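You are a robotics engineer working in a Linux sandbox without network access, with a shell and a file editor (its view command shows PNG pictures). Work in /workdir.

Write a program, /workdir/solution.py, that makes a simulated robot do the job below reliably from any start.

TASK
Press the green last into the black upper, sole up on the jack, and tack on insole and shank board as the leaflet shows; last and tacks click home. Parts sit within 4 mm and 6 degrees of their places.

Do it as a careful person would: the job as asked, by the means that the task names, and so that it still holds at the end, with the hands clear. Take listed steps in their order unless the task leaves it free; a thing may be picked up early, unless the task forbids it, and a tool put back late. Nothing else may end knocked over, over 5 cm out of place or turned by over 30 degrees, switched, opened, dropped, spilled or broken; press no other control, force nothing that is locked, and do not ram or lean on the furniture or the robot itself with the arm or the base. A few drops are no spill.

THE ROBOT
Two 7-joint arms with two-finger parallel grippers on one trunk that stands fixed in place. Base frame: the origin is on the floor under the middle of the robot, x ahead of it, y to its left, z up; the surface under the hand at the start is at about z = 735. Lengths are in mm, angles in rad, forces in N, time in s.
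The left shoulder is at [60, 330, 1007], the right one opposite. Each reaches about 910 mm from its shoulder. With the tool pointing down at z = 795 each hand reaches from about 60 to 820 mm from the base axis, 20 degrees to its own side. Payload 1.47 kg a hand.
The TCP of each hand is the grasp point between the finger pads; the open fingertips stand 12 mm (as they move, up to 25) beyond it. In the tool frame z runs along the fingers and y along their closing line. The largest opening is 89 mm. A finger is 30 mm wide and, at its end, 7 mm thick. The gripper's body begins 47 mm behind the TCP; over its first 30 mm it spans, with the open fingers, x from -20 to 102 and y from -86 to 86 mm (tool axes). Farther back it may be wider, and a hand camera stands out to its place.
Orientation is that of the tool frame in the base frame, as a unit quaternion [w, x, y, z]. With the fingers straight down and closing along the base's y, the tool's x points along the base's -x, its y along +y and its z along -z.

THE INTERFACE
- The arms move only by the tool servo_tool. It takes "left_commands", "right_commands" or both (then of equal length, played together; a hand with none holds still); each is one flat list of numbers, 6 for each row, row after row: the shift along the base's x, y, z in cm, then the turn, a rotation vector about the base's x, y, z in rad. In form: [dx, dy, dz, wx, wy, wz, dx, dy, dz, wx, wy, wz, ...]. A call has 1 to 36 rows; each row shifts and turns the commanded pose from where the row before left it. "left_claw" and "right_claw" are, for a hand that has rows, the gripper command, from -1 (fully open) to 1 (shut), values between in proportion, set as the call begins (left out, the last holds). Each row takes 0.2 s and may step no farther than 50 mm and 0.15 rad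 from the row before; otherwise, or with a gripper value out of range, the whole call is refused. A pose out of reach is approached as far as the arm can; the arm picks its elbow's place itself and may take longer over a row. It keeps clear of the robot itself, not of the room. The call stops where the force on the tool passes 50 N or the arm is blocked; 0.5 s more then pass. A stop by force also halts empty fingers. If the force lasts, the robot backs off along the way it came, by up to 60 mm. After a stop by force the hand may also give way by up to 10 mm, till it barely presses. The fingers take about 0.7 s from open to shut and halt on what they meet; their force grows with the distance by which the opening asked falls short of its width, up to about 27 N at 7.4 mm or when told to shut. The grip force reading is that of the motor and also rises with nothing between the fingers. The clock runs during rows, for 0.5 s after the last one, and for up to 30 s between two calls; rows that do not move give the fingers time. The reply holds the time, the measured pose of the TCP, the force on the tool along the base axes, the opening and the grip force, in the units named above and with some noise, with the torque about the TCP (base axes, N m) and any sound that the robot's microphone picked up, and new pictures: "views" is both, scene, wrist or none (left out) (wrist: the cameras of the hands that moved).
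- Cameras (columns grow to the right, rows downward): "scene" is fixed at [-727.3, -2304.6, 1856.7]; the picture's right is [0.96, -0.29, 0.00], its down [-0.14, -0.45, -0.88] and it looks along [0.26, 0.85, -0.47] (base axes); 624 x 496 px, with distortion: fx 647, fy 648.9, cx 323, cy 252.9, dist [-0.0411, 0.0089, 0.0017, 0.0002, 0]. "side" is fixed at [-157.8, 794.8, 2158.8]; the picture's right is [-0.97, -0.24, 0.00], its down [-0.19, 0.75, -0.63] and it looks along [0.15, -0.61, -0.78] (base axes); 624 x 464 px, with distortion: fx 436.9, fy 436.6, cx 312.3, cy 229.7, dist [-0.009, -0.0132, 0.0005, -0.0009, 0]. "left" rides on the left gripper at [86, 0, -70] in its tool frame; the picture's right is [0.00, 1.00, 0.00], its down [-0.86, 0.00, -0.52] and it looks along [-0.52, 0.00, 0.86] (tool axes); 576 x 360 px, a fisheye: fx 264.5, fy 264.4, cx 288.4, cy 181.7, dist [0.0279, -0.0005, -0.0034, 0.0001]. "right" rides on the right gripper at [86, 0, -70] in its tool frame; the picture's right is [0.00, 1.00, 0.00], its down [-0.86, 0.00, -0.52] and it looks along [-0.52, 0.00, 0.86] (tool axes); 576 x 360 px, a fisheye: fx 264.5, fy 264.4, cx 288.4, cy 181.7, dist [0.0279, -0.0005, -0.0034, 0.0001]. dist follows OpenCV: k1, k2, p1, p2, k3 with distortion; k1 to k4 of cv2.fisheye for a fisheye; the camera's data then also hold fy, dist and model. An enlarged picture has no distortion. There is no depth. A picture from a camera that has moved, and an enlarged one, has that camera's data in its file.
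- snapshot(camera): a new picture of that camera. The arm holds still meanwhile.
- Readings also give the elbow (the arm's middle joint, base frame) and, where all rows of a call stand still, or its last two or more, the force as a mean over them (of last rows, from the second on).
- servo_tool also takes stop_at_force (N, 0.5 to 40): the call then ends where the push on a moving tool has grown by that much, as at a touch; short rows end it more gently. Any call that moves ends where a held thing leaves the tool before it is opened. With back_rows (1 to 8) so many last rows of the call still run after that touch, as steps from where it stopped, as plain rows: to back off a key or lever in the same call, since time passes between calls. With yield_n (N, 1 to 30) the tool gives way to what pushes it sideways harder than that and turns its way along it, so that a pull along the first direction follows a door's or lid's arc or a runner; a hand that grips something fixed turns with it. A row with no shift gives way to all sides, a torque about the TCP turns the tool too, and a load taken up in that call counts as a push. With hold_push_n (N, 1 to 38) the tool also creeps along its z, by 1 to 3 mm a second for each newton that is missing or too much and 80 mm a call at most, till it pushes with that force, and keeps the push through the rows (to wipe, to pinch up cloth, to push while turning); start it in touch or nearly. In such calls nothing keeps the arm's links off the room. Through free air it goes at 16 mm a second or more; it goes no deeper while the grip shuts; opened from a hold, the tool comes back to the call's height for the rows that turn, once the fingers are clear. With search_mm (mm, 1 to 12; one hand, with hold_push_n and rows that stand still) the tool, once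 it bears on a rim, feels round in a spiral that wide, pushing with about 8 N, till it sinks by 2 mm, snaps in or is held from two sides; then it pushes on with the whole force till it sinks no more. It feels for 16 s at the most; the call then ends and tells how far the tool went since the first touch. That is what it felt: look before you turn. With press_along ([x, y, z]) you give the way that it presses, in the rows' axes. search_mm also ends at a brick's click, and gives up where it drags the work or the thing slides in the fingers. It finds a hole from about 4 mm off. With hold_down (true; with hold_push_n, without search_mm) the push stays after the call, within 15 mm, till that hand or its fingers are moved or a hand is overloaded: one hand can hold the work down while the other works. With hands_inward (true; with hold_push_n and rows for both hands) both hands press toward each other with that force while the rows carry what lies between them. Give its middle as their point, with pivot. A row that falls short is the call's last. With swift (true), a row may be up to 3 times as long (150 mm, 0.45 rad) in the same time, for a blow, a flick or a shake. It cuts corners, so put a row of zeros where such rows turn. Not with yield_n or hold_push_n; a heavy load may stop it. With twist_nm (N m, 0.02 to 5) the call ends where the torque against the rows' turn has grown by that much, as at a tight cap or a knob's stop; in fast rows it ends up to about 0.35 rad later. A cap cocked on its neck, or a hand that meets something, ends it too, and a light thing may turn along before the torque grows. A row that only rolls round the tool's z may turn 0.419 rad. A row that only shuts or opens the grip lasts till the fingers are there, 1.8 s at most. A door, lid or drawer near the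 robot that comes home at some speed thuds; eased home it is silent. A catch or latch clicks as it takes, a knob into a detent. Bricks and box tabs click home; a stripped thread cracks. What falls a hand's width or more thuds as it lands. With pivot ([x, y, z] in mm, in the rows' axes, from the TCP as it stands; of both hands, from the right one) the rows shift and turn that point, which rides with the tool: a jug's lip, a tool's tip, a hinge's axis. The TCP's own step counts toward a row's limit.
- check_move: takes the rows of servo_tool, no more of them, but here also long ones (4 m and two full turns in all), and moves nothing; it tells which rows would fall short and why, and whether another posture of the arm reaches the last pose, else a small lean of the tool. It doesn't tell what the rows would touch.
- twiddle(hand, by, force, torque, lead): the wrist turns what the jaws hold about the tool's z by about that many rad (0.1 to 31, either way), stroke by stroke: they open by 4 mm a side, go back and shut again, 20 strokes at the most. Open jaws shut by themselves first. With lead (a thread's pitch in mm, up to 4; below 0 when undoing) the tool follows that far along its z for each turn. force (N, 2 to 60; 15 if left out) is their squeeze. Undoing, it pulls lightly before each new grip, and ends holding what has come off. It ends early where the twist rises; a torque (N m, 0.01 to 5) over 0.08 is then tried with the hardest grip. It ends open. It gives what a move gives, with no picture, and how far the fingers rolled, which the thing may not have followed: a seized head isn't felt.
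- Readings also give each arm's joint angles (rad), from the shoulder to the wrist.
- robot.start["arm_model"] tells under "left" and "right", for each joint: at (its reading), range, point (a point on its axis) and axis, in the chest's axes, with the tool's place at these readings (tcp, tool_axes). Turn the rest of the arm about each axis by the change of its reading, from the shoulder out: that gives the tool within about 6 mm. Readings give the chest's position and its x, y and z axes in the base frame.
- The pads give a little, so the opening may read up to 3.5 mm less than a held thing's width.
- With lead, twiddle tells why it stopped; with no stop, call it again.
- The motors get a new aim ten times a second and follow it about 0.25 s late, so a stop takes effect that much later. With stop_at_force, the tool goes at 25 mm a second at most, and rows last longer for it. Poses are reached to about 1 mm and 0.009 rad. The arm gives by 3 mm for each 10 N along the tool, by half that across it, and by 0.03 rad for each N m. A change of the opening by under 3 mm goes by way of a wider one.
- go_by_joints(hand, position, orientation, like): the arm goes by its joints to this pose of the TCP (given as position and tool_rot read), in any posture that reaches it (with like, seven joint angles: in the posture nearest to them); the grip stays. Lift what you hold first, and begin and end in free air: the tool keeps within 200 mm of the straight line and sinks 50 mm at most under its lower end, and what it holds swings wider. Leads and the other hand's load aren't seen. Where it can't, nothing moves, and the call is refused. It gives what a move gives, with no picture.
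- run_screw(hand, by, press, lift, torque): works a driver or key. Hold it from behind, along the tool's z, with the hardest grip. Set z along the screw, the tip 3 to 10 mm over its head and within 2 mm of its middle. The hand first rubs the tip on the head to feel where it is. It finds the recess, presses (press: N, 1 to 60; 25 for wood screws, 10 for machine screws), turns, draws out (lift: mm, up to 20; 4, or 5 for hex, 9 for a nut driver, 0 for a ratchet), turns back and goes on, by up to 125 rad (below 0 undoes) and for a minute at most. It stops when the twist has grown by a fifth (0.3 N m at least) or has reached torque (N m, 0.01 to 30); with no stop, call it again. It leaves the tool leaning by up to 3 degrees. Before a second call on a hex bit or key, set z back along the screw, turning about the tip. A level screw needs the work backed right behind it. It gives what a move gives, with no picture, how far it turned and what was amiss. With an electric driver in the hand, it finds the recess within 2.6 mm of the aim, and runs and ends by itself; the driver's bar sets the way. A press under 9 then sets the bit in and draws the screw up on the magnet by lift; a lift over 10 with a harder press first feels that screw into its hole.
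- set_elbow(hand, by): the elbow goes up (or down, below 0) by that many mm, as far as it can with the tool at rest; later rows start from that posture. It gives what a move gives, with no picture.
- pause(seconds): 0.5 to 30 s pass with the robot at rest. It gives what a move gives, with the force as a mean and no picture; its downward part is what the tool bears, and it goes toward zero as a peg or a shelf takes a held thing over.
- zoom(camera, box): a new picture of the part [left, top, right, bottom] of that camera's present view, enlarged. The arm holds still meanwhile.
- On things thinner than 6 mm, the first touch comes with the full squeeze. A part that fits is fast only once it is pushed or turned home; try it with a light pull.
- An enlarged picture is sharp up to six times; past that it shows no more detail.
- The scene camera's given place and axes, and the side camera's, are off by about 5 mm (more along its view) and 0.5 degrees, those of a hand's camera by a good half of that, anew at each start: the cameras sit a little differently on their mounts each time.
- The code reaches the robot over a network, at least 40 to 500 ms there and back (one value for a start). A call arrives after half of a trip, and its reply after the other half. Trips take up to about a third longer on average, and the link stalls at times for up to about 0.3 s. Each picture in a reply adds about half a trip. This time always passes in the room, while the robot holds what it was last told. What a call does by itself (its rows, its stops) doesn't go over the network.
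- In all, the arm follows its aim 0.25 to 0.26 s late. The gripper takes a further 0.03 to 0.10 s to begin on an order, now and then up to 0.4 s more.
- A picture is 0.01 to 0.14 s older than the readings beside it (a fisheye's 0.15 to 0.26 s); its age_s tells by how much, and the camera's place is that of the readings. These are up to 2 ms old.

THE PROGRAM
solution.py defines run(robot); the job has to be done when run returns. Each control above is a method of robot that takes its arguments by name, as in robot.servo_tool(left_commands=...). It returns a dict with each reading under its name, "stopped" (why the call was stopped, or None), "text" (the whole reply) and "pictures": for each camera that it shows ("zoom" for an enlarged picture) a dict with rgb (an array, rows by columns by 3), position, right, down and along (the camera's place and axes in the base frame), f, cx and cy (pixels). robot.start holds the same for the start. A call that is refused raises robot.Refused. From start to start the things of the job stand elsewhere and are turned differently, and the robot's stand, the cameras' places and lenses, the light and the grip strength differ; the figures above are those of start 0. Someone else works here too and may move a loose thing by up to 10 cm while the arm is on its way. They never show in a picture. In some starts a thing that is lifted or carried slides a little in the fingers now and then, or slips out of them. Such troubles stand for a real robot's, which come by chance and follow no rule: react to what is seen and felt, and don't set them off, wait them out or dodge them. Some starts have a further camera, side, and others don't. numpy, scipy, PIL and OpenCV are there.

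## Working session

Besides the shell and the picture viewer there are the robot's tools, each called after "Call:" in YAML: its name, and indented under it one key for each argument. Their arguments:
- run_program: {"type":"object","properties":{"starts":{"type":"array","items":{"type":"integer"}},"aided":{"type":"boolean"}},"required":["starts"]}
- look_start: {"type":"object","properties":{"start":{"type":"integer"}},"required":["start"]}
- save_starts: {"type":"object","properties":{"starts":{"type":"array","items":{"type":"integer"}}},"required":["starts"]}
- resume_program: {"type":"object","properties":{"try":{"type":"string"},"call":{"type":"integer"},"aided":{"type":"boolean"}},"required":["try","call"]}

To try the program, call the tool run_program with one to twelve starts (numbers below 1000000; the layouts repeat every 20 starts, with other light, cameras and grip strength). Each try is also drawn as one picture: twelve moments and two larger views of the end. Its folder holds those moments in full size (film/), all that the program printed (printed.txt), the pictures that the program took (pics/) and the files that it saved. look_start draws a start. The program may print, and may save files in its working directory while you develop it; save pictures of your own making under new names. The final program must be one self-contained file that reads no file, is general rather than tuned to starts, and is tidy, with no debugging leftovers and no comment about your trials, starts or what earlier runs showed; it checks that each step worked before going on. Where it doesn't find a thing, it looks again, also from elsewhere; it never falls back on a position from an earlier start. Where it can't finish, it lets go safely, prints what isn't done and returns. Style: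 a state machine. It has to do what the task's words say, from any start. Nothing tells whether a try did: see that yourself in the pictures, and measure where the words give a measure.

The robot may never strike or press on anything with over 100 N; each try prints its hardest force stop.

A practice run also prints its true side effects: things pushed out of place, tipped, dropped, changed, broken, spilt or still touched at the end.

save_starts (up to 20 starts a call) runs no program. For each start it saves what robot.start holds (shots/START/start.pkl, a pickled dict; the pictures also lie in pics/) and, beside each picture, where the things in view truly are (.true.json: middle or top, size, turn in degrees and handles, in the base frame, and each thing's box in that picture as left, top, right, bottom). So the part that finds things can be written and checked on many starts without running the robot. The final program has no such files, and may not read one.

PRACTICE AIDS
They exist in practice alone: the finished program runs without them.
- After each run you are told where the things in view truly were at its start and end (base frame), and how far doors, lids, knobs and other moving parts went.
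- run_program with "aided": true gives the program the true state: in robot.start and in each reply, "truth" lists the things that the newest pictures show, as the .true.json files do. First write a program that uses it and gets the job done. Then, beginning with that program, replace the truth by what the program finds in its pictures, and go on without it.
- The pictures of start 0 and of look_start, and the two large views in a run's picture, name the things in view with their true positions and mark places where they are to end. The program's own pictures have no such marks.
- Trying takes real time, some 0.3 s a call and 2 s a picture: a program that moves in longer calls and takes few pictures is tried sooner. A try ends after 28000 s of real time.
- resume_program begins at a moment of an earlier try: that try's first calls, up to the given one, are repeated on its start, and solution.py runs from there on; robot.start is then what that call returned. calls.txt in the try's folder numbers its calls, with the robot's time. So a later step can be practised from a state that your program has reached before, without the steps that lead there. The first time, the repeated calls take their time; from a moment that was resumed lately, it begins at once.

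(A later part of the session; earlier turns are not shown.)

```bash
cd /workdir && cat src/30_arm.py src/35_cell.py src/38_grips.py src/25_hand.py
```

```text
# ---------------------------------------------------------------- the arms


class Trouble(Exception):
    """A step did not go as it should; the state machine decides what to do about it."""


class Arm:
    REST = np.array([0, 0, 0, 1.5, 0, 1.2, 0])

    def __init__(self, cell, name):
        self.cell, self.name = cell, name
        start = cell.robot.start
        model = start["arm_model"][name]
        chest = Pose(start["chest position"], np.transpose(start["chest axes"]))
        self.zero, (self.low, self.high) = np.array(model["at"]), np.transpose(model["range"])
        self.pivots, self.axes = chest @ model["point"], unit(np.array(model["axis"]) @ chest.R.T)
        self.tool = chest @ Pose(model["tcp"], Rotation.from_matrix(np.transpose(model["tool_axes"])).as_matrix())
        self.cross = np.array([np.cross(np.eye(3), a) for a in self.axes])
        self.side = 1 if name == "left" else -1
        self.lens = start["pictures"].get(name)
        self.mount = Pose()
        self.grip, self.asked = None, OPEN

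    def reading(self, key):
        return np.array(self.cell.reply[f"{self.name}_{key}"], float)

    @property
    def pose(self):
        return Pose(self.reading("position"), Rotation.from_quat(np.roll(self.reading("tool_rot"), -1)).as_matrix())

    @property
    def joints(self):
        return self.reading("joint angles")

    @property
    def gap(self):
        return float(self.reading("finger_gap"))

    @property
    def other(self):
        return self.cell.left if self is self.cell.right else self.cell.right

    # -- kinematics

    def forward(self, joints):
        by = (joints - self.zero)[:, None, None]
        turns = np.eye(3) + np.sin(by) * self.cross + (1 - np.cos(by)) * self.cross @ self.cross
        R, t, pivots, axes = np.eye(3), np.zeros(3), np.zeros((7, 3)), np.zeros((7, 3))
        for i in range(7):
            pivots[i], axes[i] = R @ self.pivots[i] + t, R @ self.axes[i]
            R = R @ turns[i]
            t = pivots[i] - R @ self.pivots[i]
        return Pose(R @ self.tool.p + t, R @ self.tool.R), pivots, axes

    def inverse(self, goal, joints, settle=0):
        """Joint angles for a pose, found from the given ones; for some steps they are drawn toward a tidy posture."""
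        for step in range(settle + 20):
            pose, pivots, axes = self.forward(joints)
            miss = np.r_[(goal.p - pose.p) / 300, rotvec(goal.R @ pose.R.T)]
            if step >= settle and np.abs(miss).max() < 2e-3:
                return joints
            J = np.vstack([np.cross(axes, pose.p - pivots).T / 300, axes.T])
            inverse = J.T @ np.linalg.inv(J @ J.T + 1e-3 * np.eye(6))
            move = inverse @ miss
            if step < settle:
                pull = (self.REST - joints) * [0.3, 0.1, 0.5, 0, 0.15, 0.1, 0.1]
                move += pull - inverse @ J @ pull
            joints = np.clip(joints + move * min(1, 0.5 / np.abs(move).max()), self.low + 0.05, self.high - 0.05)
        return None

    def ease(self, joints):
        """How far (rad) a posture is from the joints' stops, a straight arm and a straight wrist."""
        return min((joints - self.low).min(), (self.high - joints).min(), joints[3] - 0.3, joints[5] - 0.15)

    def posture(self, goal):
        """An easy posture for the pose, elbow up, or None."""
        out = goal.p - 200 * goal.R[:, 2] - self.pivots[0]
        sign = self.axes[0][2]
        swing = np.arctan2(out[1], out[0])
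        level = turn(Z, -np.degrees(swing)) @ goal.R
        for roll in (0.0, 1.0):
            seed = self.REST + [sign * swing, 0, 0, 0.5, roll * sign * np.sign(level[1, 2]) * 1.4, 0, 0]
            tool = self.forward(seed)[0]
            about = rotvec(goal.R @ tool.R.T) @ self.forward(seed)[2][6]
            seed[6] = np.clip(about, -2.8, 2.8)
            joints = self.inverse(goal, seed, settle=14)
            if joints is not None and self.ease(joints) > 0.12:
                return joints
        return None

    def follow(self, poses, joints):
        """The postures along a line of poses, or None where the arm cannot follow it with ease."""
        path = []
        for pose in poses:
            joints = self.inverse(pose, joints)
            if joints is None or self.ease(joints) < 0.04:
                return None
            path.append(joints)
        return path

    # -- clearance

    def links(self, joints):
        """Balls (middles, radii) that stand for the arm from the shoulder to the gripper's body."""
        pose, pivots, _ = self.forward(joints)
        spine = [pivots[1], pivots[3], pivots[4], pivots[6], pose.p - 125 * pose.R[:, 2]]
        middles = np.concatenate([np.linspace(a, b, n) for a, b, n in zip(spine, spine[1:], (5, 8, 3, 2))])
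        return middles, np.r_[np.full(5, 70), np.linspace(70, 55, 8), np.full(3, 52), 48, 45]

    def clearance(self, joints):
        """The least distance from the arm, the hand and its load to the room and the other arm."""
        pose = self.forward(joints)[0]
        points = pose @ self.skin(3)
        middles, radii = self.links(joints)
        everything, size = np.vstack([points, middles]), np.r_[np.zeros(len(points)), radii]
        theirs, their_size = self.other.balls()
        apart = cdist(everything, theirs) - their_size - size[:, None]
        return float(min((self.cell.distance(everything) - size).min(), apart.min()))

    def skin(self, every):
        """Some of the points on the hand and on what it holds, in the tool frame."""
        points = hand_points(int(self.gap))[::every]
        return np.vstack([points, self.grip.held @ self.grip.part.points]) if self.grip else points

    def balls(self):
        middles, radii = self.links(self.joints)
        points = self.pose @ self.skin(4)[::3]
        return np.vstack([middles, points]), np.r_[radii, np.full(len(points), 8.0)]

    # -- motion

    def line(self, goal, start=None, step=40.0, swing=0.13):
        start = start or self.pose
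        shift, about = goal.p - start.p, rotvec(goal.R @ start.R.T)
        count = int(np.ceil(max(np.linalg.norm(shift) / step, np.linalg.norm(about) / swing, 1)))
        shares = np.arange(1, count + 1) / count
        if count > 3:
            shares = np.cumsum(np.r_[0.3, 0.7, np.ones(count - 2), 0.7, 0.3]) / count
        return [start.nudged(s * np.r_[shift, about]) for s in shares]

    def play(self, poses, **options):
        """Sends the poses as rows. Returns why the arm was stopped, or None."""
        rows = [np.r_[(b.p - a.p) / 10, rotvec(b.R @ a.R.T)] for a, b in zip([self.pose] + poses, poses)]
        for i in range(0, len(rows), 36):
            reply = self.cell.call("servo_tool", **{f"{self.name}_commands": np.ravel(rows[i:i + 36]).tolist()}, **options)
            if reply["stopped"]:
                return reply["stopped"]
        return None

    def glide(self, goal, step=40.0, swing=0.13):
        """A straight move through free air."""
        stopped = self.play(self.line(goal, step=step, swing=swing))
        if stopped or self.pose.off(goal)[0] > 8:
            raise Trouble(f"the {self.name} arm did not get where it should ({stopped})")

    def feel(self, goal, force, step=5.0):
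        """A slow straight move that ends at a touch. Returns whether it did."""
        stopped = self.play(self.line(goal, step=step), stop_at_force=force)
        if self.grip and not self.holds():
            raise Trouble(f"the {self.grip.part.name} has left the {self.name} hand")
        return stopped is not None

    def trim(self, goal):
        """Takes out the millimetre by which a move falls short."""
        for _ in range(4):
            far, turned = self.pose.off(goal)
            if far < 0.55 and turned < 0.4:
                break
            self.play([self.pose.nudged(0.6 * np.r_[goal.p - self.pose.p, rotvec(goal.R @ self.pose.R.T)])])

    def rise(self, by, step=20.0):
        self.glide(self.pose.shifted(by * Z), step=step)

    def claw(self, gap):
        """Opens or shuts the fingers to this gap; 0 is the full squeeze."""
        gap = min(float(gap), OPEN)
        if gap != self.asked:
            self.asked = gap
            self.cell.call("servo_tool", **{f"{self.name}_commands": [0.0] * 6, f"{self.name}_claw": 1 - 2 * gap / OPEN})

    def holds(self):
        return self.gap > self.asked + 2.5

    def take(self, part, pose, gap, source=None):
        """Shuts the fingers on a part that has this pose."""
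        self.claw(gap)
        if not self.holds():
            raise Trouble(f"the {self.name} hand did not get hold of the {part.name}")
        self.grip = Grip(part, self.pose.inv @ pose, source or pose)

    def release(self, gap):
        self.grip = None
        self.claw(gap)

    def set_down(self, lowest, gap):
        if self.feel(lowest, 2, step=4):
            self.rise(0.5)
        self.release(gap)
        self.rise(90)

    def withdraw(self):
        """Lets go and backs out along the fingers, if they may be close to something."""
        self.release(max(self.gap, self.asked) + 12)
        if self.clearance(self.joints) < 30:
            self.glide(self.pose @ Pose(-80 * Z), step=20)

    def press(self, goal):
        """Pushes toward the goal, harder each time, till something clicks home. Returns whether it did."""
        clicks = self.cell.clicks
        for force in (5, 10, 16, 24):
            if not self.feel(goal, force, step=3 if force > 5 else 5) or self.cell.clicks > clicks:
                break
        return self.cell.clicks > clicks

    def route(self, goal, joints, margin):
        """Postures from here to the goal whose straight connections keep clear: direct, or by way of raised ones."""
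        here = self.joints
        least = min(margin, self.clearance(here) - 1, self.clearance(joints) - 1)

        def free(a, b):
            count = int(np.abs(b - a).max() / 0.09) + 2
            floor = min(self.forward(a)[0].p[2], self.forward(b)[0].p[2]) - 45
            return all(self.forward(q)[0].p[2] > floor and self.clearance(q) > least for q in np.linspace(a, b, count))

        if free(here, joints):
            return [joints]
        home = self.posture(self.home)
        ups = [[self.inverse(p.shifted([-back, 0, rise]), q) for rise, back in ((60, 0), (130, 30), (200, 80))]
               for p, q in ((self.pose, here), (goal, joints))]
        outs = [here] + [q for q in ups[0] if q is not None and free(here, q)]
        ins = [joints] + [q for q in ups[1] if q is not None and free(q, joints)]
        for via in ([], [home]):
            for a, b in itertools.product(outs, ins):
                chain = [a] + via + [b]
                if all(free(p, q) for p, q in zip(chain, chain[1:])):
                    return [q for q in chain if q is not here and q is not joints] + [joints]
        return None

    def travel(self, goal, joints=None, margin=20.0):
        """A long move, by the joints, that keeps clear of the room and the other arm."""
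        joints = self.posture(goal) if joints is None else joints
        route = None if joints is None else self.route(goal, joints, margin)
        if route is None:
            raise Trouble(f"the {self.name} arm has no way to {np.round(goal.p)}")
        for q in route:
            pose = goal if q is joints else self.forward(q)[0]
            try:
                reply = self.cell.call("go_by_joints", hand=self.name, position=pose.p.tolist(), like=q.tolist(),
                                       orientation=np.roll(Rotation.from_matrix(pose.R).as_quat(), 1).tolist())
                stopped = reply["stopped"]
            except Trouble:
                count = int(np.abs(q - self.joints).max() / 0.04) + 2
                stopped = self.play([self.forward(k)[0] for k in np.linspace(self.joints, q, count)[1:-1]] + [pose])
            if stopped or self.pose.off(pose)[0] > 10:
                raise Trouble(f"the {self.name} arm was stopped on its way ({stopped})")

    def carry(self, goal):
        """A long move with a load: straight and smooth if that is free, else by the joints."""
        path = self.follow(self.line(goal), self.joints)
        if path and self.ease(path[-1]) > 0.12:
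            room = [self.clearance(joints) for joints in [self.joints] + path]
            if min(room) > min(20.0, room[0] - 1, room[-1] - 1):
                return self.glide(goal, step=25.0, swing=0.1)
        return self.travel(goal)

    def reaches(self, goal, margin=-np.inf):
        """The posture for a pose, if the arm can take it up with this much room round it; else None."""
        joints = self.posture(goal)
        return joints if joints is not None and self.clearance(joints) > margin else None

    @property
    def home(self):
        return Pose([360, 1.15 * self.pivots[0][1], 1060], DOWNWARD)

    def park(self):
        if self.pose.off(self.home)[0] > 20:
            self.travel(self.home)

    # -- the hand's camera

    def picture(self, target, radius):
        """An enlarged picture of a ball round the target."""
        if not self.cell.still:
            self.cell.call("pause", seconds=0.5)
        self.lens = self.lens or self.cell.call("snapshot", camera=self.name)["pictures"][self.name]
        whole = View(self.lens, self.pose @ CAMERA, self.mount)
        half = int(np.clip(radius * whole.scale(target), 24, 175))
        u, v = (int(c) for c in np.clip(whole.project(target), half, np.array(whole.rgb.shape[1::-1]) - half))
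        reply = self.cell.call("zoom", camera=self.name, box=[u - half, v - half, u + half, v + half])
        hands = [self.pose @ solid for solid in in_the_way(self.gap)]
        hands += [self.other.pose @ solid for solid in hand_solids(self.other.gap)]
        return View(reply["pictures"]["zoom"], self.pose @ CAMERA, self.mount, hands)

    def aim(self, target, distance, directions, rolls=(0, 45, -45, 90, -90, 135, -135, 180)):
        """Brings the camera so far from the target, in the first of the directions that can be taken up.

        A direction is a tilt from straight above and the azimuth toward which it tilts. Returns whether it could.
        """
        for (tilt, azimuth), roll in itertools.product(directions, rolls):
            R = turn(turn(Z, azimuth) @ Y, tilt) @ turn(Z, roll) @ DOWNWARD @ turn(Y, CAMERA_TILT)
            pose = Pose(target - R @ (CAMERA.p + distance * CAMERA.R[:, 2]), R)
            joints = self.reaches(pose, 22.0)
            if joints is not None and self.route(pose, joints, 20.0):
                self.travel(pose, joints)
                return True
        return False

    def look(self, target, radius, distance, *choices):
        """One picture for each list of directions from which the camera can see the target; at least one."""
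        views = [self.picture(target, radius) for directions in choices if self.aim(target, distance, directions)]
        if not views:
            raise Trouble(f"the {self.name} camera cannot get a view of {np.round(target)}")
        return views


class Cell:
    """The robot, its latest readings, and what is known of the room."""

    def __init__(self, robot):
        self.robot, self.reply = robot, dict(robot.start)
        self.clicks, self.still = 0, True
        self.left, self.right = Arm(self, "left"), Arm(self, "right")
        self.arms = self.left, self.right
        self.blocks = {"trunk": [Block(Pose(), (-150, 110), (-190, 190), (0, 1400))]}

    def call(self, control, **arguments):
        try:
            reply = getattr(self.robot, control)(**arguments)
        except self.robot.Refused as refusal:
            raise Trouble(f"{control} was refused: {refusal}") from refusal
        self.reply.update(reply)
        self.still = control in ("pause", "zoom", "snapshot")
        self.clicks += any("heard" in line and ("snap" in line or "click" in line) for line in reply["text"].splitlines())
        return reply

    def distance(self, points, without=()):
        blocks = [block for name, group in self.blocks.items() if name not in without for block in group]
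        return np.min([block.distance(points) for block in blocks], axis=0)

    def nearer(self, point):
        """Both arms, the one on the point's side first."""
        return self.arms if point[1] > 60 else self.arms[::-1]


# ---------------------------------------------------------------- ways to get at a tack

Grip = collections.namedtuple("Grip", "part held source")  # the part's pose in the tool frame, and where it was taken
Way = collections.namedtuple("Way", "cost tool opening ready")  # from a ready grip the tack can be driven
SWEEP_GAP = 5.0


def tack_ways(tack, floor):
    """Upright grips across the head of a tack that stands in its block or lies on a floor of this height."""
    pin = tack.R[:, 0]
    if pin[2] < -0.9:
        place = tack.p + (2.5 + tip_reach(12)) * Z
        return [Way(abs(yaw) / 90, Pose(place, turn(Z, yaw) @ DOWNWARD), 26, True) for yaw in (0, 45, -45, 90, -90)]

    def way(cost, yaw, back, opening, ready=False):
        along = turn(Z, heading(-pin))
        place = np.r_[(tack @ SPOOL.middle)[:2], floor + 0.5 + tip_reach(12)] + back * along[:, 0]
        return Way(cost, Pose(place, turn(Z, yaw) @ along @ DOWNWARD), opening, ready)

    ways = [way(0, 0, 9.4, opening, True) for opening in (25, 20) if abs(pin[2]) < 0.17]
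    for end, (back, cost), twist, opening in itertools.product(
            (0, 180), ((0, 0), (8, 0.2), (-8, 0.2), (14, 0.8), (-14, 0.8)), (0, 12, -12), (24, 19)):
        ways.append(way(cost + abs(twist) / 12, end + twist, back, opening + abs(twist) / 4))
    return ways


def tack_sweeps(tack, floor, distance):
    """Strokes (from, to) of the fingertips that would push a tack out into the open, best first."""
    head, tip = np.r_[(tack @ SPOOL.middle)[:2], floor + 5], tack @ (PIN * X)
    steps, strokes = np.arange(-72.0, 130, 4), []
    for yaw, aside in itertools.product(range(0, 360, 3), (0, 2, -2, 4, -4, 6, -6)):
        along, across = turn(Z, yaw).T[:2]
        start = min(-10, (tip - head) @ along) - 21
        lane = head + steps[:, None, None] * along + (aside + np.array([-1, 0, 1]) * (SWEEP_GAP / 2 + 7))[:, None] * across
        room = distance(lane.reshape(-1, 3)).reshape(-1, 3)
        tight = np.minimum.accumulate(np.where(steps > start - 19, np.minimum(room.min(1), 5), 5))
        worth = np.minimum(room[:, 1], 30) + 2 * tight - steps / 12 - 4 * (tack.R[:, 0] @ along) - abs(aside) / 3
        worth[(tight < 2) | (steps < 16)] = -np.inf
        if worth.max() > -np.inf:
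            ends = [head + aside * across + at * along for at in (start, steps[worth.argmax()] - 15)]
            strokes.append((worth.max(), ends))
    return [ends for _, ends in sorted(strokes, key=first, reverse=True)]


def pin_down(held, azimuth):
    """The turn of the tool that points a held tack's pin down, with the hand's camera toward this azimuth."""
    R = frame(-Z, X) @ held.R.T
    return turn(Z, azimuth - heading(R @ (CAMERA.p - held.p))) @ R


# ---------------------------------------------------------------- the gripper

OPEN = 89.0
CAMERA_TILT = 31.15
CAMERA = Pose([86, 0, -69], turn(Y, -CAMERA_TILT) @ turn(Z, 90))


def box(x, y, z):
    return np.array(list(itertools.product(x, y, z)), float)


def tip_reach(gap):
    """How far the fingertips stand beyond the TCP: the fingers swing forward on their links as they close."""
    return float(np.sqrt(55**2 - (gap / 2 - 9) ** 2) - 29.7)


def hand_solids(gap):
    """The gripper as boxes in the tool frame."""
    tip, half = tip_reach(gap), gap / 2
    solids = [box((-22, 22), (-52, 52), (-80, -47)), box((-40, 40), (-52, 52), (-150, -80))]
    for s in (1, -1):
        solids += [box((-15.5, 15.5), (s * half, s * (half + 7)), (tip - 40, tip)),
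                   box((-10, 10), (s * half, s * (half + 13)), (tip - 42, tip - 8)),
                   box((-13, 13), (s * half, s * (half + 27)), (tip - 58, tip - 36)),
                   np.vstack([box((-13, 13), (s * half, s * (half + 36)), (tip - 50,)),
                              box((-13, 13), (s * 15, s * 62), (-80,))])]
    return solids + [box((-58, -30), (-20, 20), (-125, -72)), box((74, 108), (-16, 16), (-98, -60)),
                     np.vstack([box((74, 88), (-8, 8), (-86,)), box((25, 42), (-8, 8), (-125,))])]


def in_the_way(gap):
    """What the hand's own camera sees of it: the fingers and the front of the body."""
    return hand_solids(gap)[2:10] + [box((-20, 48), (-75, 75), (-47,))]


def surface_points(solids, spacing=9.0):
    """Points along all lines between the corners of each solid."""
    points = []
    for corners in solids:
        for a, b in itertools.combinations(corners, 2):
            points.append(np.linspace(a, b, int(np.linalg.norm(b - a) / spacing) + 2))
    points = np.concatenate(points)
    return points[np.unique(np.round(points / 3), axis=0, return_index=True)[1]]


@functools.lru_cache(maxsize=None)
def hand_points(gap):
    return surface_points(hand_solids(gap))
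```

```bash
cd /workdir && cat src/10_geometry.py src/21_sight.py src/22b_obstacles.py src/23_parts.py
```

```text
"""Lasts a shoe: the upper goes sole up on the jack, the last into it, and insole and shank board are tacked on.

Everything is found with the two hand cameras. The work is a state machine, Job, at the end of the file.
"""

import collections
import enum
import functools
import itertools

import cv2
import numpy as np
from scipy import ndimage
from scipy.interpolate import PchipInterpolator
from scipy.spatial import cKDTree
from scipy.spatial.distance import cdist
from scipy.spatial.transform import Rotation

# ---------------------------------------------------------------- geometry (mm, base frame)

X, Y, Z = np.eye(3)
DOWNWARD = np.diag([1.0, -1.0, -1.0])  # for a hand: fingers down, closing along y, the camera on the far side


def first(pair):
    return pair[0]


def unit(v):
    v = np.asarray(v, float)
    return v / np.maximum(np.linalg.norm(v, axis=-1, keepdims=True), 1e-12)


def spin(vector):
    return Rotation.from_rotvec(vector).as_matrix()


def turn(axis, degrees):
    return spin(np.radians(degrees) * unit(axis))


def rotvec(R):
    return Rotation.from_matrix(R).as_rotvec()


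def angle(a, b):
    return float(np.degrees(np.arccos(np.clip(unit(a) @ unit(b), -1, 1))))


def heading(v):
    return float(np.degrees(np.arctan2(v[1], v[0])))


def frame(x, z):
    """The rotation with this z axis whose x axis is as near to x as can be."""
    z = unit(z)
    x = unit(x - z * (z @ x))
    return np.column_stack([x, np.cross(z, x), z])


class Pose:
    def __init__(self, p=(0, 0, 0), R=np.eye(3)):
        self.p, self.R = np.array(p, float), np.array(R, float)

    def __matmul__(self, other):
        if isinstance(other, Pose):
            return Pose(self @ other.p, self.R @ other.R)
        return np.asarray(other, float) @ self.R.T + self.p

    @property
    def inv(self):
        return Pose(-self.R.T @ self.p, self.R.T)

    def shifted(self, by):
        return Pose(self.p + by, self.R)

    def nudged(self, step):
        """Shifted by step[:3] and turned about its origin by step[3:], in the base's axes."""
        return Pose(self.p + step[:3], spin(step[3:]) @ self.R)

    def off(self, other):
        """Distance (mm) and angle (degrees) to another pose."""
        return float(np.linalg.norm(self.p - other.p)), float(np.degrees(np.linalg.norm(rotvec(self.R @ other.R.T))))


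class View:
    """A picture from a hand's camera. The mount is the correction to the place given for the camera."""

    def __init__(self, picture, given, mount, hands=()):
        self.rgb, self.hands = np.asarray(picture["rgb"]), list(hands)
        self.given, self.pose = given, given @ mount
        self.f = float(picture["f"])
        self.centre = np.array([picture["cx"], picture["cy"]], float)
        self.fisheye = np.array(picture["dist"], float) if picture.get("model") == "fisheye" else None
        self.tones = None

    def _bend(self, theta):
        return theta * (1 + sum(k * theta ** (2 * i + 2) for i, k in enumerate(self.fisheye)))

    def project(self, points, pose=None):
        pose = pose or self.pose
        q = (np.asarray(points, float) - pose.p) @ pose.R
        if self.fisheye is None:
            return self.f * q[..., :2] / np.maximum(q[..., 2:], 1) + self.centre
        r = np.maximum(np.linalg.norm(q[..., :2], axis=-1, keepdims=True), 1e-9)
        return self.f * q[..., :2] / r * self._bend(np.minimum(np.arctan2(r, q[..., 2:]), 1.6)) + self.centre

    def rays(self, pixels):
        xy = (np.asarray(pixels, float) - self.centre) / self.f
        r = np.maximum(np.linalg.norm(xy, axis=-1, keepdims=True), 1e-9)
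        if self.fisheye is not None:
            theta = r
            for _ in range(5):
                theta = theta * r / self._bend(theta)
            xy = xy / r * np.tan(np.minimum(theta, 1.5))
        return unit(np.concatenate([xy, np.ones_like(r)], -1)) @ self.pose.R.T

    def on_plane(self, pixels, point, normal=Z):
        d = self.rays(pixels)
        return self.pose.p + d * ((point - self.pose.p) @ normal / (d @ normal))[..., None]

    def scale(self, point):
        """Pixels to the millimetre at a point."""
        q = (np.asarray(point, float) - self.pose.p) @ self.pose.R
        return self.f / max(q[2] if self.fisheye is None else np.linalg.norm(q), 1)

    def shows(self, pixels, margin=2):
        size = np.array(self.rgb.shape[1::-1])
        return np.all((pixels >= margin) & (pixels <= size - 1 - margin), axis=-1)


def sample(image, pixels):
    pixels = np.asarray(pixels, np.float32)
    return cv2.remap(image, pixels[..., 0], pixels[..., 1], cv2.INTER_LINEAR, borderMode=cv2.BORDER_REPLICATE)


def triangulate(views, pixels):
    M, b = np.zeros((3, 3)), np.zeros(3)
    for view, pixel in zip(views, pixels):
        d = view.rays(pixel)
        across = np.eye(3) - np.outer(d, d)
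        M, b = M + across, b + across @ view.pose.p
    return np.linalg.solve(M, b)


# ---------------------------------------------------------------- colours, patterns and holes

# The ranges of each paint's tones, counted from those of the bench's mat.
PAINTS = {
    "mat": ((-0.9, 0.5), (-0.05, 0.05), (-0.05, 0.05)),
    "mat or its glow": ((-1.1, 0.5), (-0.07, 0.13), (-0.22, 0.06)),
    "green": ((-1.5, -0.25), (-0.03, 0.08), (-0.16, -0.04)),
    "black": ((-2.6, -0.65), (0.07, 0.2), (0.06, 0.165)),
    "dark": ((-4.0, -1.45), (-0.1, 0.25), (-0.12, 0.2)),
    "steel": ((-2.6, -0.45), (0.0, 0.14), (0.13, 0.27)),
    "white": ((-0.4, 0.9), (0.08, 0.22), (0.03, 0.2)),
    "red": ((-1.7, -0.4), (0.72, 1.1), (-0.14, 0.1)),
    "orange": ((-2.2, -0.1), (0.58, 1.0), (-0.95, -0.33)),
    "yellow": ((-1.6, 0.7), (0.1, 0.46), (-2.0, -0.55)),
}


def balanced(view):
    """The view's tones, counted from those of the mat in it, which takes out the exposure and the colour cast."""
    if view.tones is None:
        all_tones, usual = tones(view.rgb), np.array([5.0, -0.16, -0.09])
        mat = all_tones[np.all(np.abs(all_tones - usual) < [0.7, 0.1, 0.1], axis=-1)]
        if len(mat) > 0.02 * all_tones[..., 0].size:
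            usual = np.median(mat[mat[:, 0] >= np.median(mat[:, 0])], axis=0)
        view.tones = all_tones - usual.astype(np.float32)
    return view.tones


def paint(view, *names):
    """For each pixel, from 0 to 1, whether it has one of these paints."""
    share = 0
    for name in names:
        low, high = np.array(PAINTS[name], np.float32).T
        inside = np.minimum(balanced(view) - low, high - balanced(view)) / np.float32([0.2, 0.04, 0.04])
        share = share + np.clip(inside.min(-1) + 0.5, 0, 1)
    return np.minimum(share, 1)


def level_grid(middle, reach, grain):
    """A square of points on the level plane through the middle; x grows down its rows and y along them."""
    offsets = np.arange(-round(reach / grain), round(reach / grain) + 1) * grain
    return middle + offsets[:, None, None] * X + offsets[None, :, None] * Y


def lay(view, image, points):
    """What an image of the view's size holds at a grid of points, and which of these are in sight."""
    pixels = np.clip(view.project(points), -10, 5000)
    hidden = cv2.dilate(hidden_by(view, view.hands), disc(4))
    return sample(image, pixels), view.shows(pixels) & (sample(hidden, pixels) == 0)


class Pattern:
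    """How a thing looks from above. Each layer has its paints, its height and the outlines that it fills."""

    def __init__(self, *layers):
        self.layers = layers
        self.reach = max(np.linalg.norm(o, axis=1).max() for _, _, outlines in layers for o in outlines) + 12

    @functools.lru_cache(maxsize=None)
    def kernels(self, grain):
        half, kernels = int(self.reach / grain) + 1, []
        for _, _, outlines in self.layers:
            mask = np.zeros((4 * (2 * half + 1),) * 2, np.uint8)
            for outline in outlines:
                cv2.fillPoly(mask, [np.round((np.array(outline)[:, ::-1] / grain + half) * 4 + 1.5).astype(np.int32)], 1)
            ring = cv2.dilate(mask, disc(4 * max(8 / grain, 3))) - mask
            kernel = (mask / mask.sum() - ring / ring.sum()).astype(np.float32) * 8
            kernels.append(cv2.resize(kernel, (2 * half + 1,) * 2, interpolation=cv2.INTER_AREA))
        return kernels

    def best(self, view, near, span, grain, yaws):
        points = level_grid(near, span + self.reach, grain)
        plans = []
        for paints, height, _ in self.layers:
            image = cv2.GaussianBlur(paint(view, *paints), (0, 0), 0.1 + 0.4 * grain * view.scale(near))
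            share, seen = lay(view, image, points + height * Z)
            plans.append(np.float32((2 * share - 1) * seen))
        allowed = np.linalg.norm(points - near, axis=-1) <= span
        found = -1.0, None
        for yaw in yaws:
            score = 0
            for plan, kernel in zip(plans, self.kernels(grain)):
                turned = cv2.warpAffine(kernel, cv2.getRotationMatrix2D((len(kernel) // 2,) * 2, yaw, 1), kernel.shape)
                score = score + cv2.filter2D(plan, -1, turned, borderType=cv2.BORDER_CONSTANT) / len(plans)
            score = np.where(allowed, score, -1)
            if score.max() > found[0]:
                found = float(score.max()), Pose(points[np.unravel_index(score.argmax(), score.shape)], turn(Z, yaw))
        return found

    def search(self, view, near, span, yaw=0.0, swing=180.0):
        """The best match (0 to 1) and its pose, at the level of the point near and within span of it."""
        score, pose = self.best(view, near, span, 4.0, yaw + np.arange(-swing, swing + 1, 6.0))
        if score < 0.25:
            return score, pose
        return self.best(view, pose.p, 7, 1.0, heading(pose.R[:, 0]) + np.arange(-4, 4.1, 1.0))


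def find_hole(view, point, leeway=3.0, radius=2.0):
    """The pixel of the middle of the hole that lies in a level face near the point, or None."""
    grain = radius / 6
    points = level_grid(point, leeway + 3.5 * radius, grain)
    pixels = view.project(points)
    patch = sample(cv2.GaussianBlur(view.rgb, (0, 0), max(0.5, 0.5 * grain * view.scale(point))), pixels)
    contrast = np.linalg.norm(np.log((patch + 8.0) / (cv2.medianBlur(patch, 33) + 8.0)), axis=-1).astype(np.float32)
    away = np.hypot(*np.mgrid[-11:12, -11:12])
    inside, around = away < 5.5, (away > 8) & (away < 11)
    score = cv2.filter2D(np.minimum(contrast, 0.6), -1, inside / inside.sum() - around / around.sum())
    score[(np.linalg.norm(points - point, axis=-1) > leeway) | ~view.shows(pixels, 2 * radius * view.scale(point))] = 0
    if score.max() < 0.2:
        return None
    middle = points[np.unravel_index(score.argmax(), score.shape)]
    for _ in range(4):
        away = np.linalg.norm(points - middle, axis=-1) / radius
        level = max(np.percentile(contrast[away < 0.7], 20), 0.15)
        weight = np.clip(2 * contrast / level - 0.5, 0, 1) * (away < 1.6) + 1e-9
        middle = (points * weight[..., None]).sum((0, 1)) / weight.sum()
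    return view.project(middle) if 0.55 < np.sqrt(weight.sum() / np.pi) / 6 < 1.45 else None


def solve(misses, leeway, slack):
    """The small step, within about the leeway, that makes the misses least; those far over the slack count little."""
    leeway, step = np.array(leeway, float), np.zeros(len(leeway))
    for wide in (30, 10, 5, 3, 2, 2, 2):
        miss = misses(step)
        J = np.column_stack([(misses(step + 1e-5 * e) - miss) / 1e-5 for e in np.eye(len(step))])
        w = 1 / slack**2 / (1 + (miss / slack / wide) ** 2) ** 2
        step = step - np.linalg.solve(J.T * w @ J + np.diag(leeway**-2), J.T * w @ miss + step / leeway**2)
    return step


def hole_misses(sightings, pose, mount=None):
    """How far (mm) a part's holes are from where they were seen. A sighting is a view, a hole and its pixel."""
    return np.concatenate([(view.project(pose @ hole, mount and view.given @ mount) - pixel) / view.scale(pose.p)
                           for view, hole, pixel in sightings])


def sight_holes(views, pose, holes, leeway):
    found = [(view, hole, find_hole(view, pose @ hole, leeway)) for view in views for hole in holes]
    return [sighting for sighting in found if sighting[2] is not None]


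def fit_holes(sightings, pose, rise=5.0, tilt=0.01):
    """The pose that fits the sighted holes, and the worst miss. It may rise (mm) and tilt (degrees) by about so much."""
    leeway = np.r_[10, 10, rise, np.radians([tilt, tilt, 10])]
    pose = pose.nudged(solve(lambda step: hole_misses(sightings, pose.nudged(step)), leeway, 0.25))
    return pose, float(np.abs(hole_misses(sightings, pose)).max())


def fit_mount(sightings, poses):
    """The correction to a hand camera's given place, from the holes of level parts, and the usual miss."""
    def misses(step):
        mount, moves = Pose().nudged(step[:6]), step[6:].reshape(-1, 4)
        return np.concatenate([hole_misses(seen, pose.nudged(np.r_[move[:3], 0, 0, move[3]]), mount)
                               for seen, pose, move in zip(sightings, poses, moves)])

    step = solve(misses, [4, 4, 8, 0.01, 0.01, 0.01] + [15, 15, 0.5, 0.1] * len(poses), 0.25)
    return Pose().nudged(step[:6]), float(np.percentile(np.abs(misses(step)), 85))


# ---------------------------------------------------------------- obstacles


class Block:
    """A box in the room. Its back may lean: the front face then slopes away by so much per mm of height."""

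    def __init__(self, pose, x, y, z, lean=0.0):
        self.inv, self.lean = pose.inv, lean
        self.low, self.high = np.array([x, y, z], float).T

    def distance(self, points):
        q = self.inv @ points
        out = np.maximum(self.low - q, q - self.high)
        if self.lean:
            slope = (self.low[0] + self.lean * (q[:, 2] - self.low[2]) - q[:, 0]) / np.hypot(1, self.lean)
            out[:, 0] = np.maximum(out[:, 0], slope)
        return np.linalg.norm(np.maximum(out, 0), axis=1) + np.minimum(out.max(1), 0)

    def shades(self, point):
        """Whether a point is under the block or behind it."""
        q = self.inv @ point
        return q[0] > self.low[0] and self.low[1] - 0.5 * (q[0] - self.low[0]) < q[1] < self.high[1] + 0.5 * (q[0] - self.low[0])


class Prism:
    """Whatever stands, up to some height, on the marked cells of a square grid round the pose."""

    def __init__(self, pose, marked, grain, height):
        self.inv, self.grain, self.height = pose.inv, grain, height
        self.field = grain * (ndimage.distance_transform_edt(~marked) - ndimage.distance_transform_edt(marked))

    def distance(self, points):
        q, half = self.inv @ points, len(self.field) // 2
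        cells = np.clip(q[:, :2] / self.grain, -half, half)
        aside = ndimage.map_coordinates(self.field, cells.T + half, order=1, mode="nearest")
        out = np.c_[aside + np.linalg.norm(q[:, :2] - cells * self.grain, axis=1), q[:, 2] - self.height]
        return np.linalg.norm(np.maximum(out, 0), axis=1) + np.minimum(out.max(1), 0)

# ---------------------------------------------------------------- the parts

BENCH = 735.0
RAILS = 14.0  # the height of the rails on which the sheets are laid out
THICK = 3.0
LEAN = 0.7  # of the leaflets, mm back for each mm up


def rectangle(x, y):
    return [(x[0], y[0]), (x[1], y[0]), (x[1], y[1]), (x[0], y[1])]


class Sheet:
    """The insole or the shank board. Its frame is on the upper face, at the waist hole, with x to the toe."""

    GRIP = -53.0  # between two rails

    def __init__(self, name, colour, layer, holes, edges):
        self.name, self.holes, self.on_seat = name, np.outer(holes, X), Pose(layer * THICK * Z)
        x, left, right = np.array(edges, float).T
        self.outline = np.r_[np.c_[x, left], np.c_[x, right][::-1]]
        self.pattern = Pattern(((colour,), 0, [self.outline]))
        self.points = np.c_[self.outline, np.zeros(len(self.outline))]
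        left, right = (np.interp(self.GRIP - 15, x, side) for side in (left, right))
        self.width, self.centre = left - right, (left + right) / 2


HEEL, WAIST, TOE = -95.0, 0.0, 75.0
INSOLE = Sheet("insole", "white", 1, (WAIST, HEEL, TOE), [
    (-122, 5, -5), (-118, 14, -14), (-110, 21, -21), (-100, 25, -25), (-85, 26.5, -26), (-70, 27.5, -25.5),
    (-35, 28.5, -21), (-20, 30.5, -20.5), (0, 33.5, -24), (25, 38, -33.5), (45, 39.5, -39.5), (60, 37.5, -40),
    (80, 31.5, -35.5), (100, 21.5, -26), (115, 10.5, -15), (122, 2, -6)])
SHANK = Sheet("shank board", "red", 2, (WAIST, HEEL), [
    (-116, 4, -4), (-110, 16, -16), (-103, 21, -21), (-94, 23.3, -23.3), (10, 18, -18), (17.5, 12, -12)])


class Shoe:
    """The upper or the last. Its frame is that of its shape."""

    def __init__(self, name, paints, solid, give, take):
        self.name, self.paints, self.solid = name, paints, solid
        self.give, self.take = np.array(give), np.array(take)
        self.points = solid.corners[::3].reshape(-1, 3)
        self.pattern = Pattern((paints, 30, [np.r_[solid.corners[:, 1, :2], solid.corners[::-1, -2, :2]]]))

    def resting(self, place, yaw, roll):
        """Its pose on the bench; the roll is 0 with the sole up and 180 with the sole down."""
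        R = turn(Z, yaw) @ turn(X, roll) @ DOWNWARD
        middle = R @ self.solid.middle
        return Pose([place[0] - middle[0], place[1] - middle[1], BENCH - (self.points @ R[2]).min()], R)

    def blocks(self, pose):
        return [Block(pose, *np.transpose([self.points.min(0), self.points.max(0)]))]


# Where the TCP is in the part: for the hand that picks it up by the ankle, and for the one that takes it by the sole.
UPPER = Shoe("upper", ("black", "dark"), UPPER_SHAPE, give=(-35, -2, 62), take=(-15, -3, 5))
LAST = Shoe("last", ("green",), LAST_SHAPE, give=(-39, 0, 55), take=(-21, -1, 1.5))

LAST_HOLES = np.array([[WAIST, 0, -2.3], [HEEL, 0, 0.4], [TOE, 0, -0.4]])  # in the frame of the insole's underside

# The jack's frame is under the middle of its plate, with x from the heel cup to the toe pad.
PLATE = 12.0
CUP = [(-45, 39), (-90, 39), (-116, 28), (-127, 11), (-127, -11), (-116, -28), (-90, -39), (-45, -39)]
JACK = Pattern(
    (("steel", "orange"), PLATE, [rectangle((-138, 138), (-54, 54))]),
    (("orange",), 77, [rectangle((72, 91), (-25, 25)),
                       CUP + [(-45, -26), (-85, -26), (-103, -14), (-103, 14), (-85, 26), (-45, 26)]]))
SHOE_ON_JACK = Pose([4, 0.5, 124], DOWNWARD)
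SEAT_ON_JACK = Pose([7, 1, 125.4])


def jack_blocks(jack):
    cup = cv2.fillPoly(np.zeros((301, 301), np.uint8), [np.array(CUP)[:, ::-1] + 150], 1)
    return [Block(jack, (-138, 138), (-54, 54), (0, PLATE)), Block(jack, (70, 93), (-26, 26), (0, 81)),
            Prism(jack, cv2.dilate(cup, disc(1)) > 0, 1.0, 78)]


# A tack's frame is under its head, with x along the pin.
HEAD, PIN, FLANGE = 16.2, 16.6, 6.05
SPOOL = lathe((-HEAD, -15.6, -14, -13.2, -3, -2.2, 0), (5.4, FLANGE, FLANGE, 4.9, 4.9, FLANGE, FLANGE))


class Tack:
    """One of the three tacks, by the hole that it goes into."""

    points = np.outer([-HEAD, 0, PIN], X)

    def __init__(self, name, x, sheets):
        self.name, self.hole = name, np.array([x, 0, sheets * THICK])


TACKS = (Tack("waist tack", WAIST, 2), Tack("heel tack", HEEL, 2), Tack("toe tack", TOE, 1))
```

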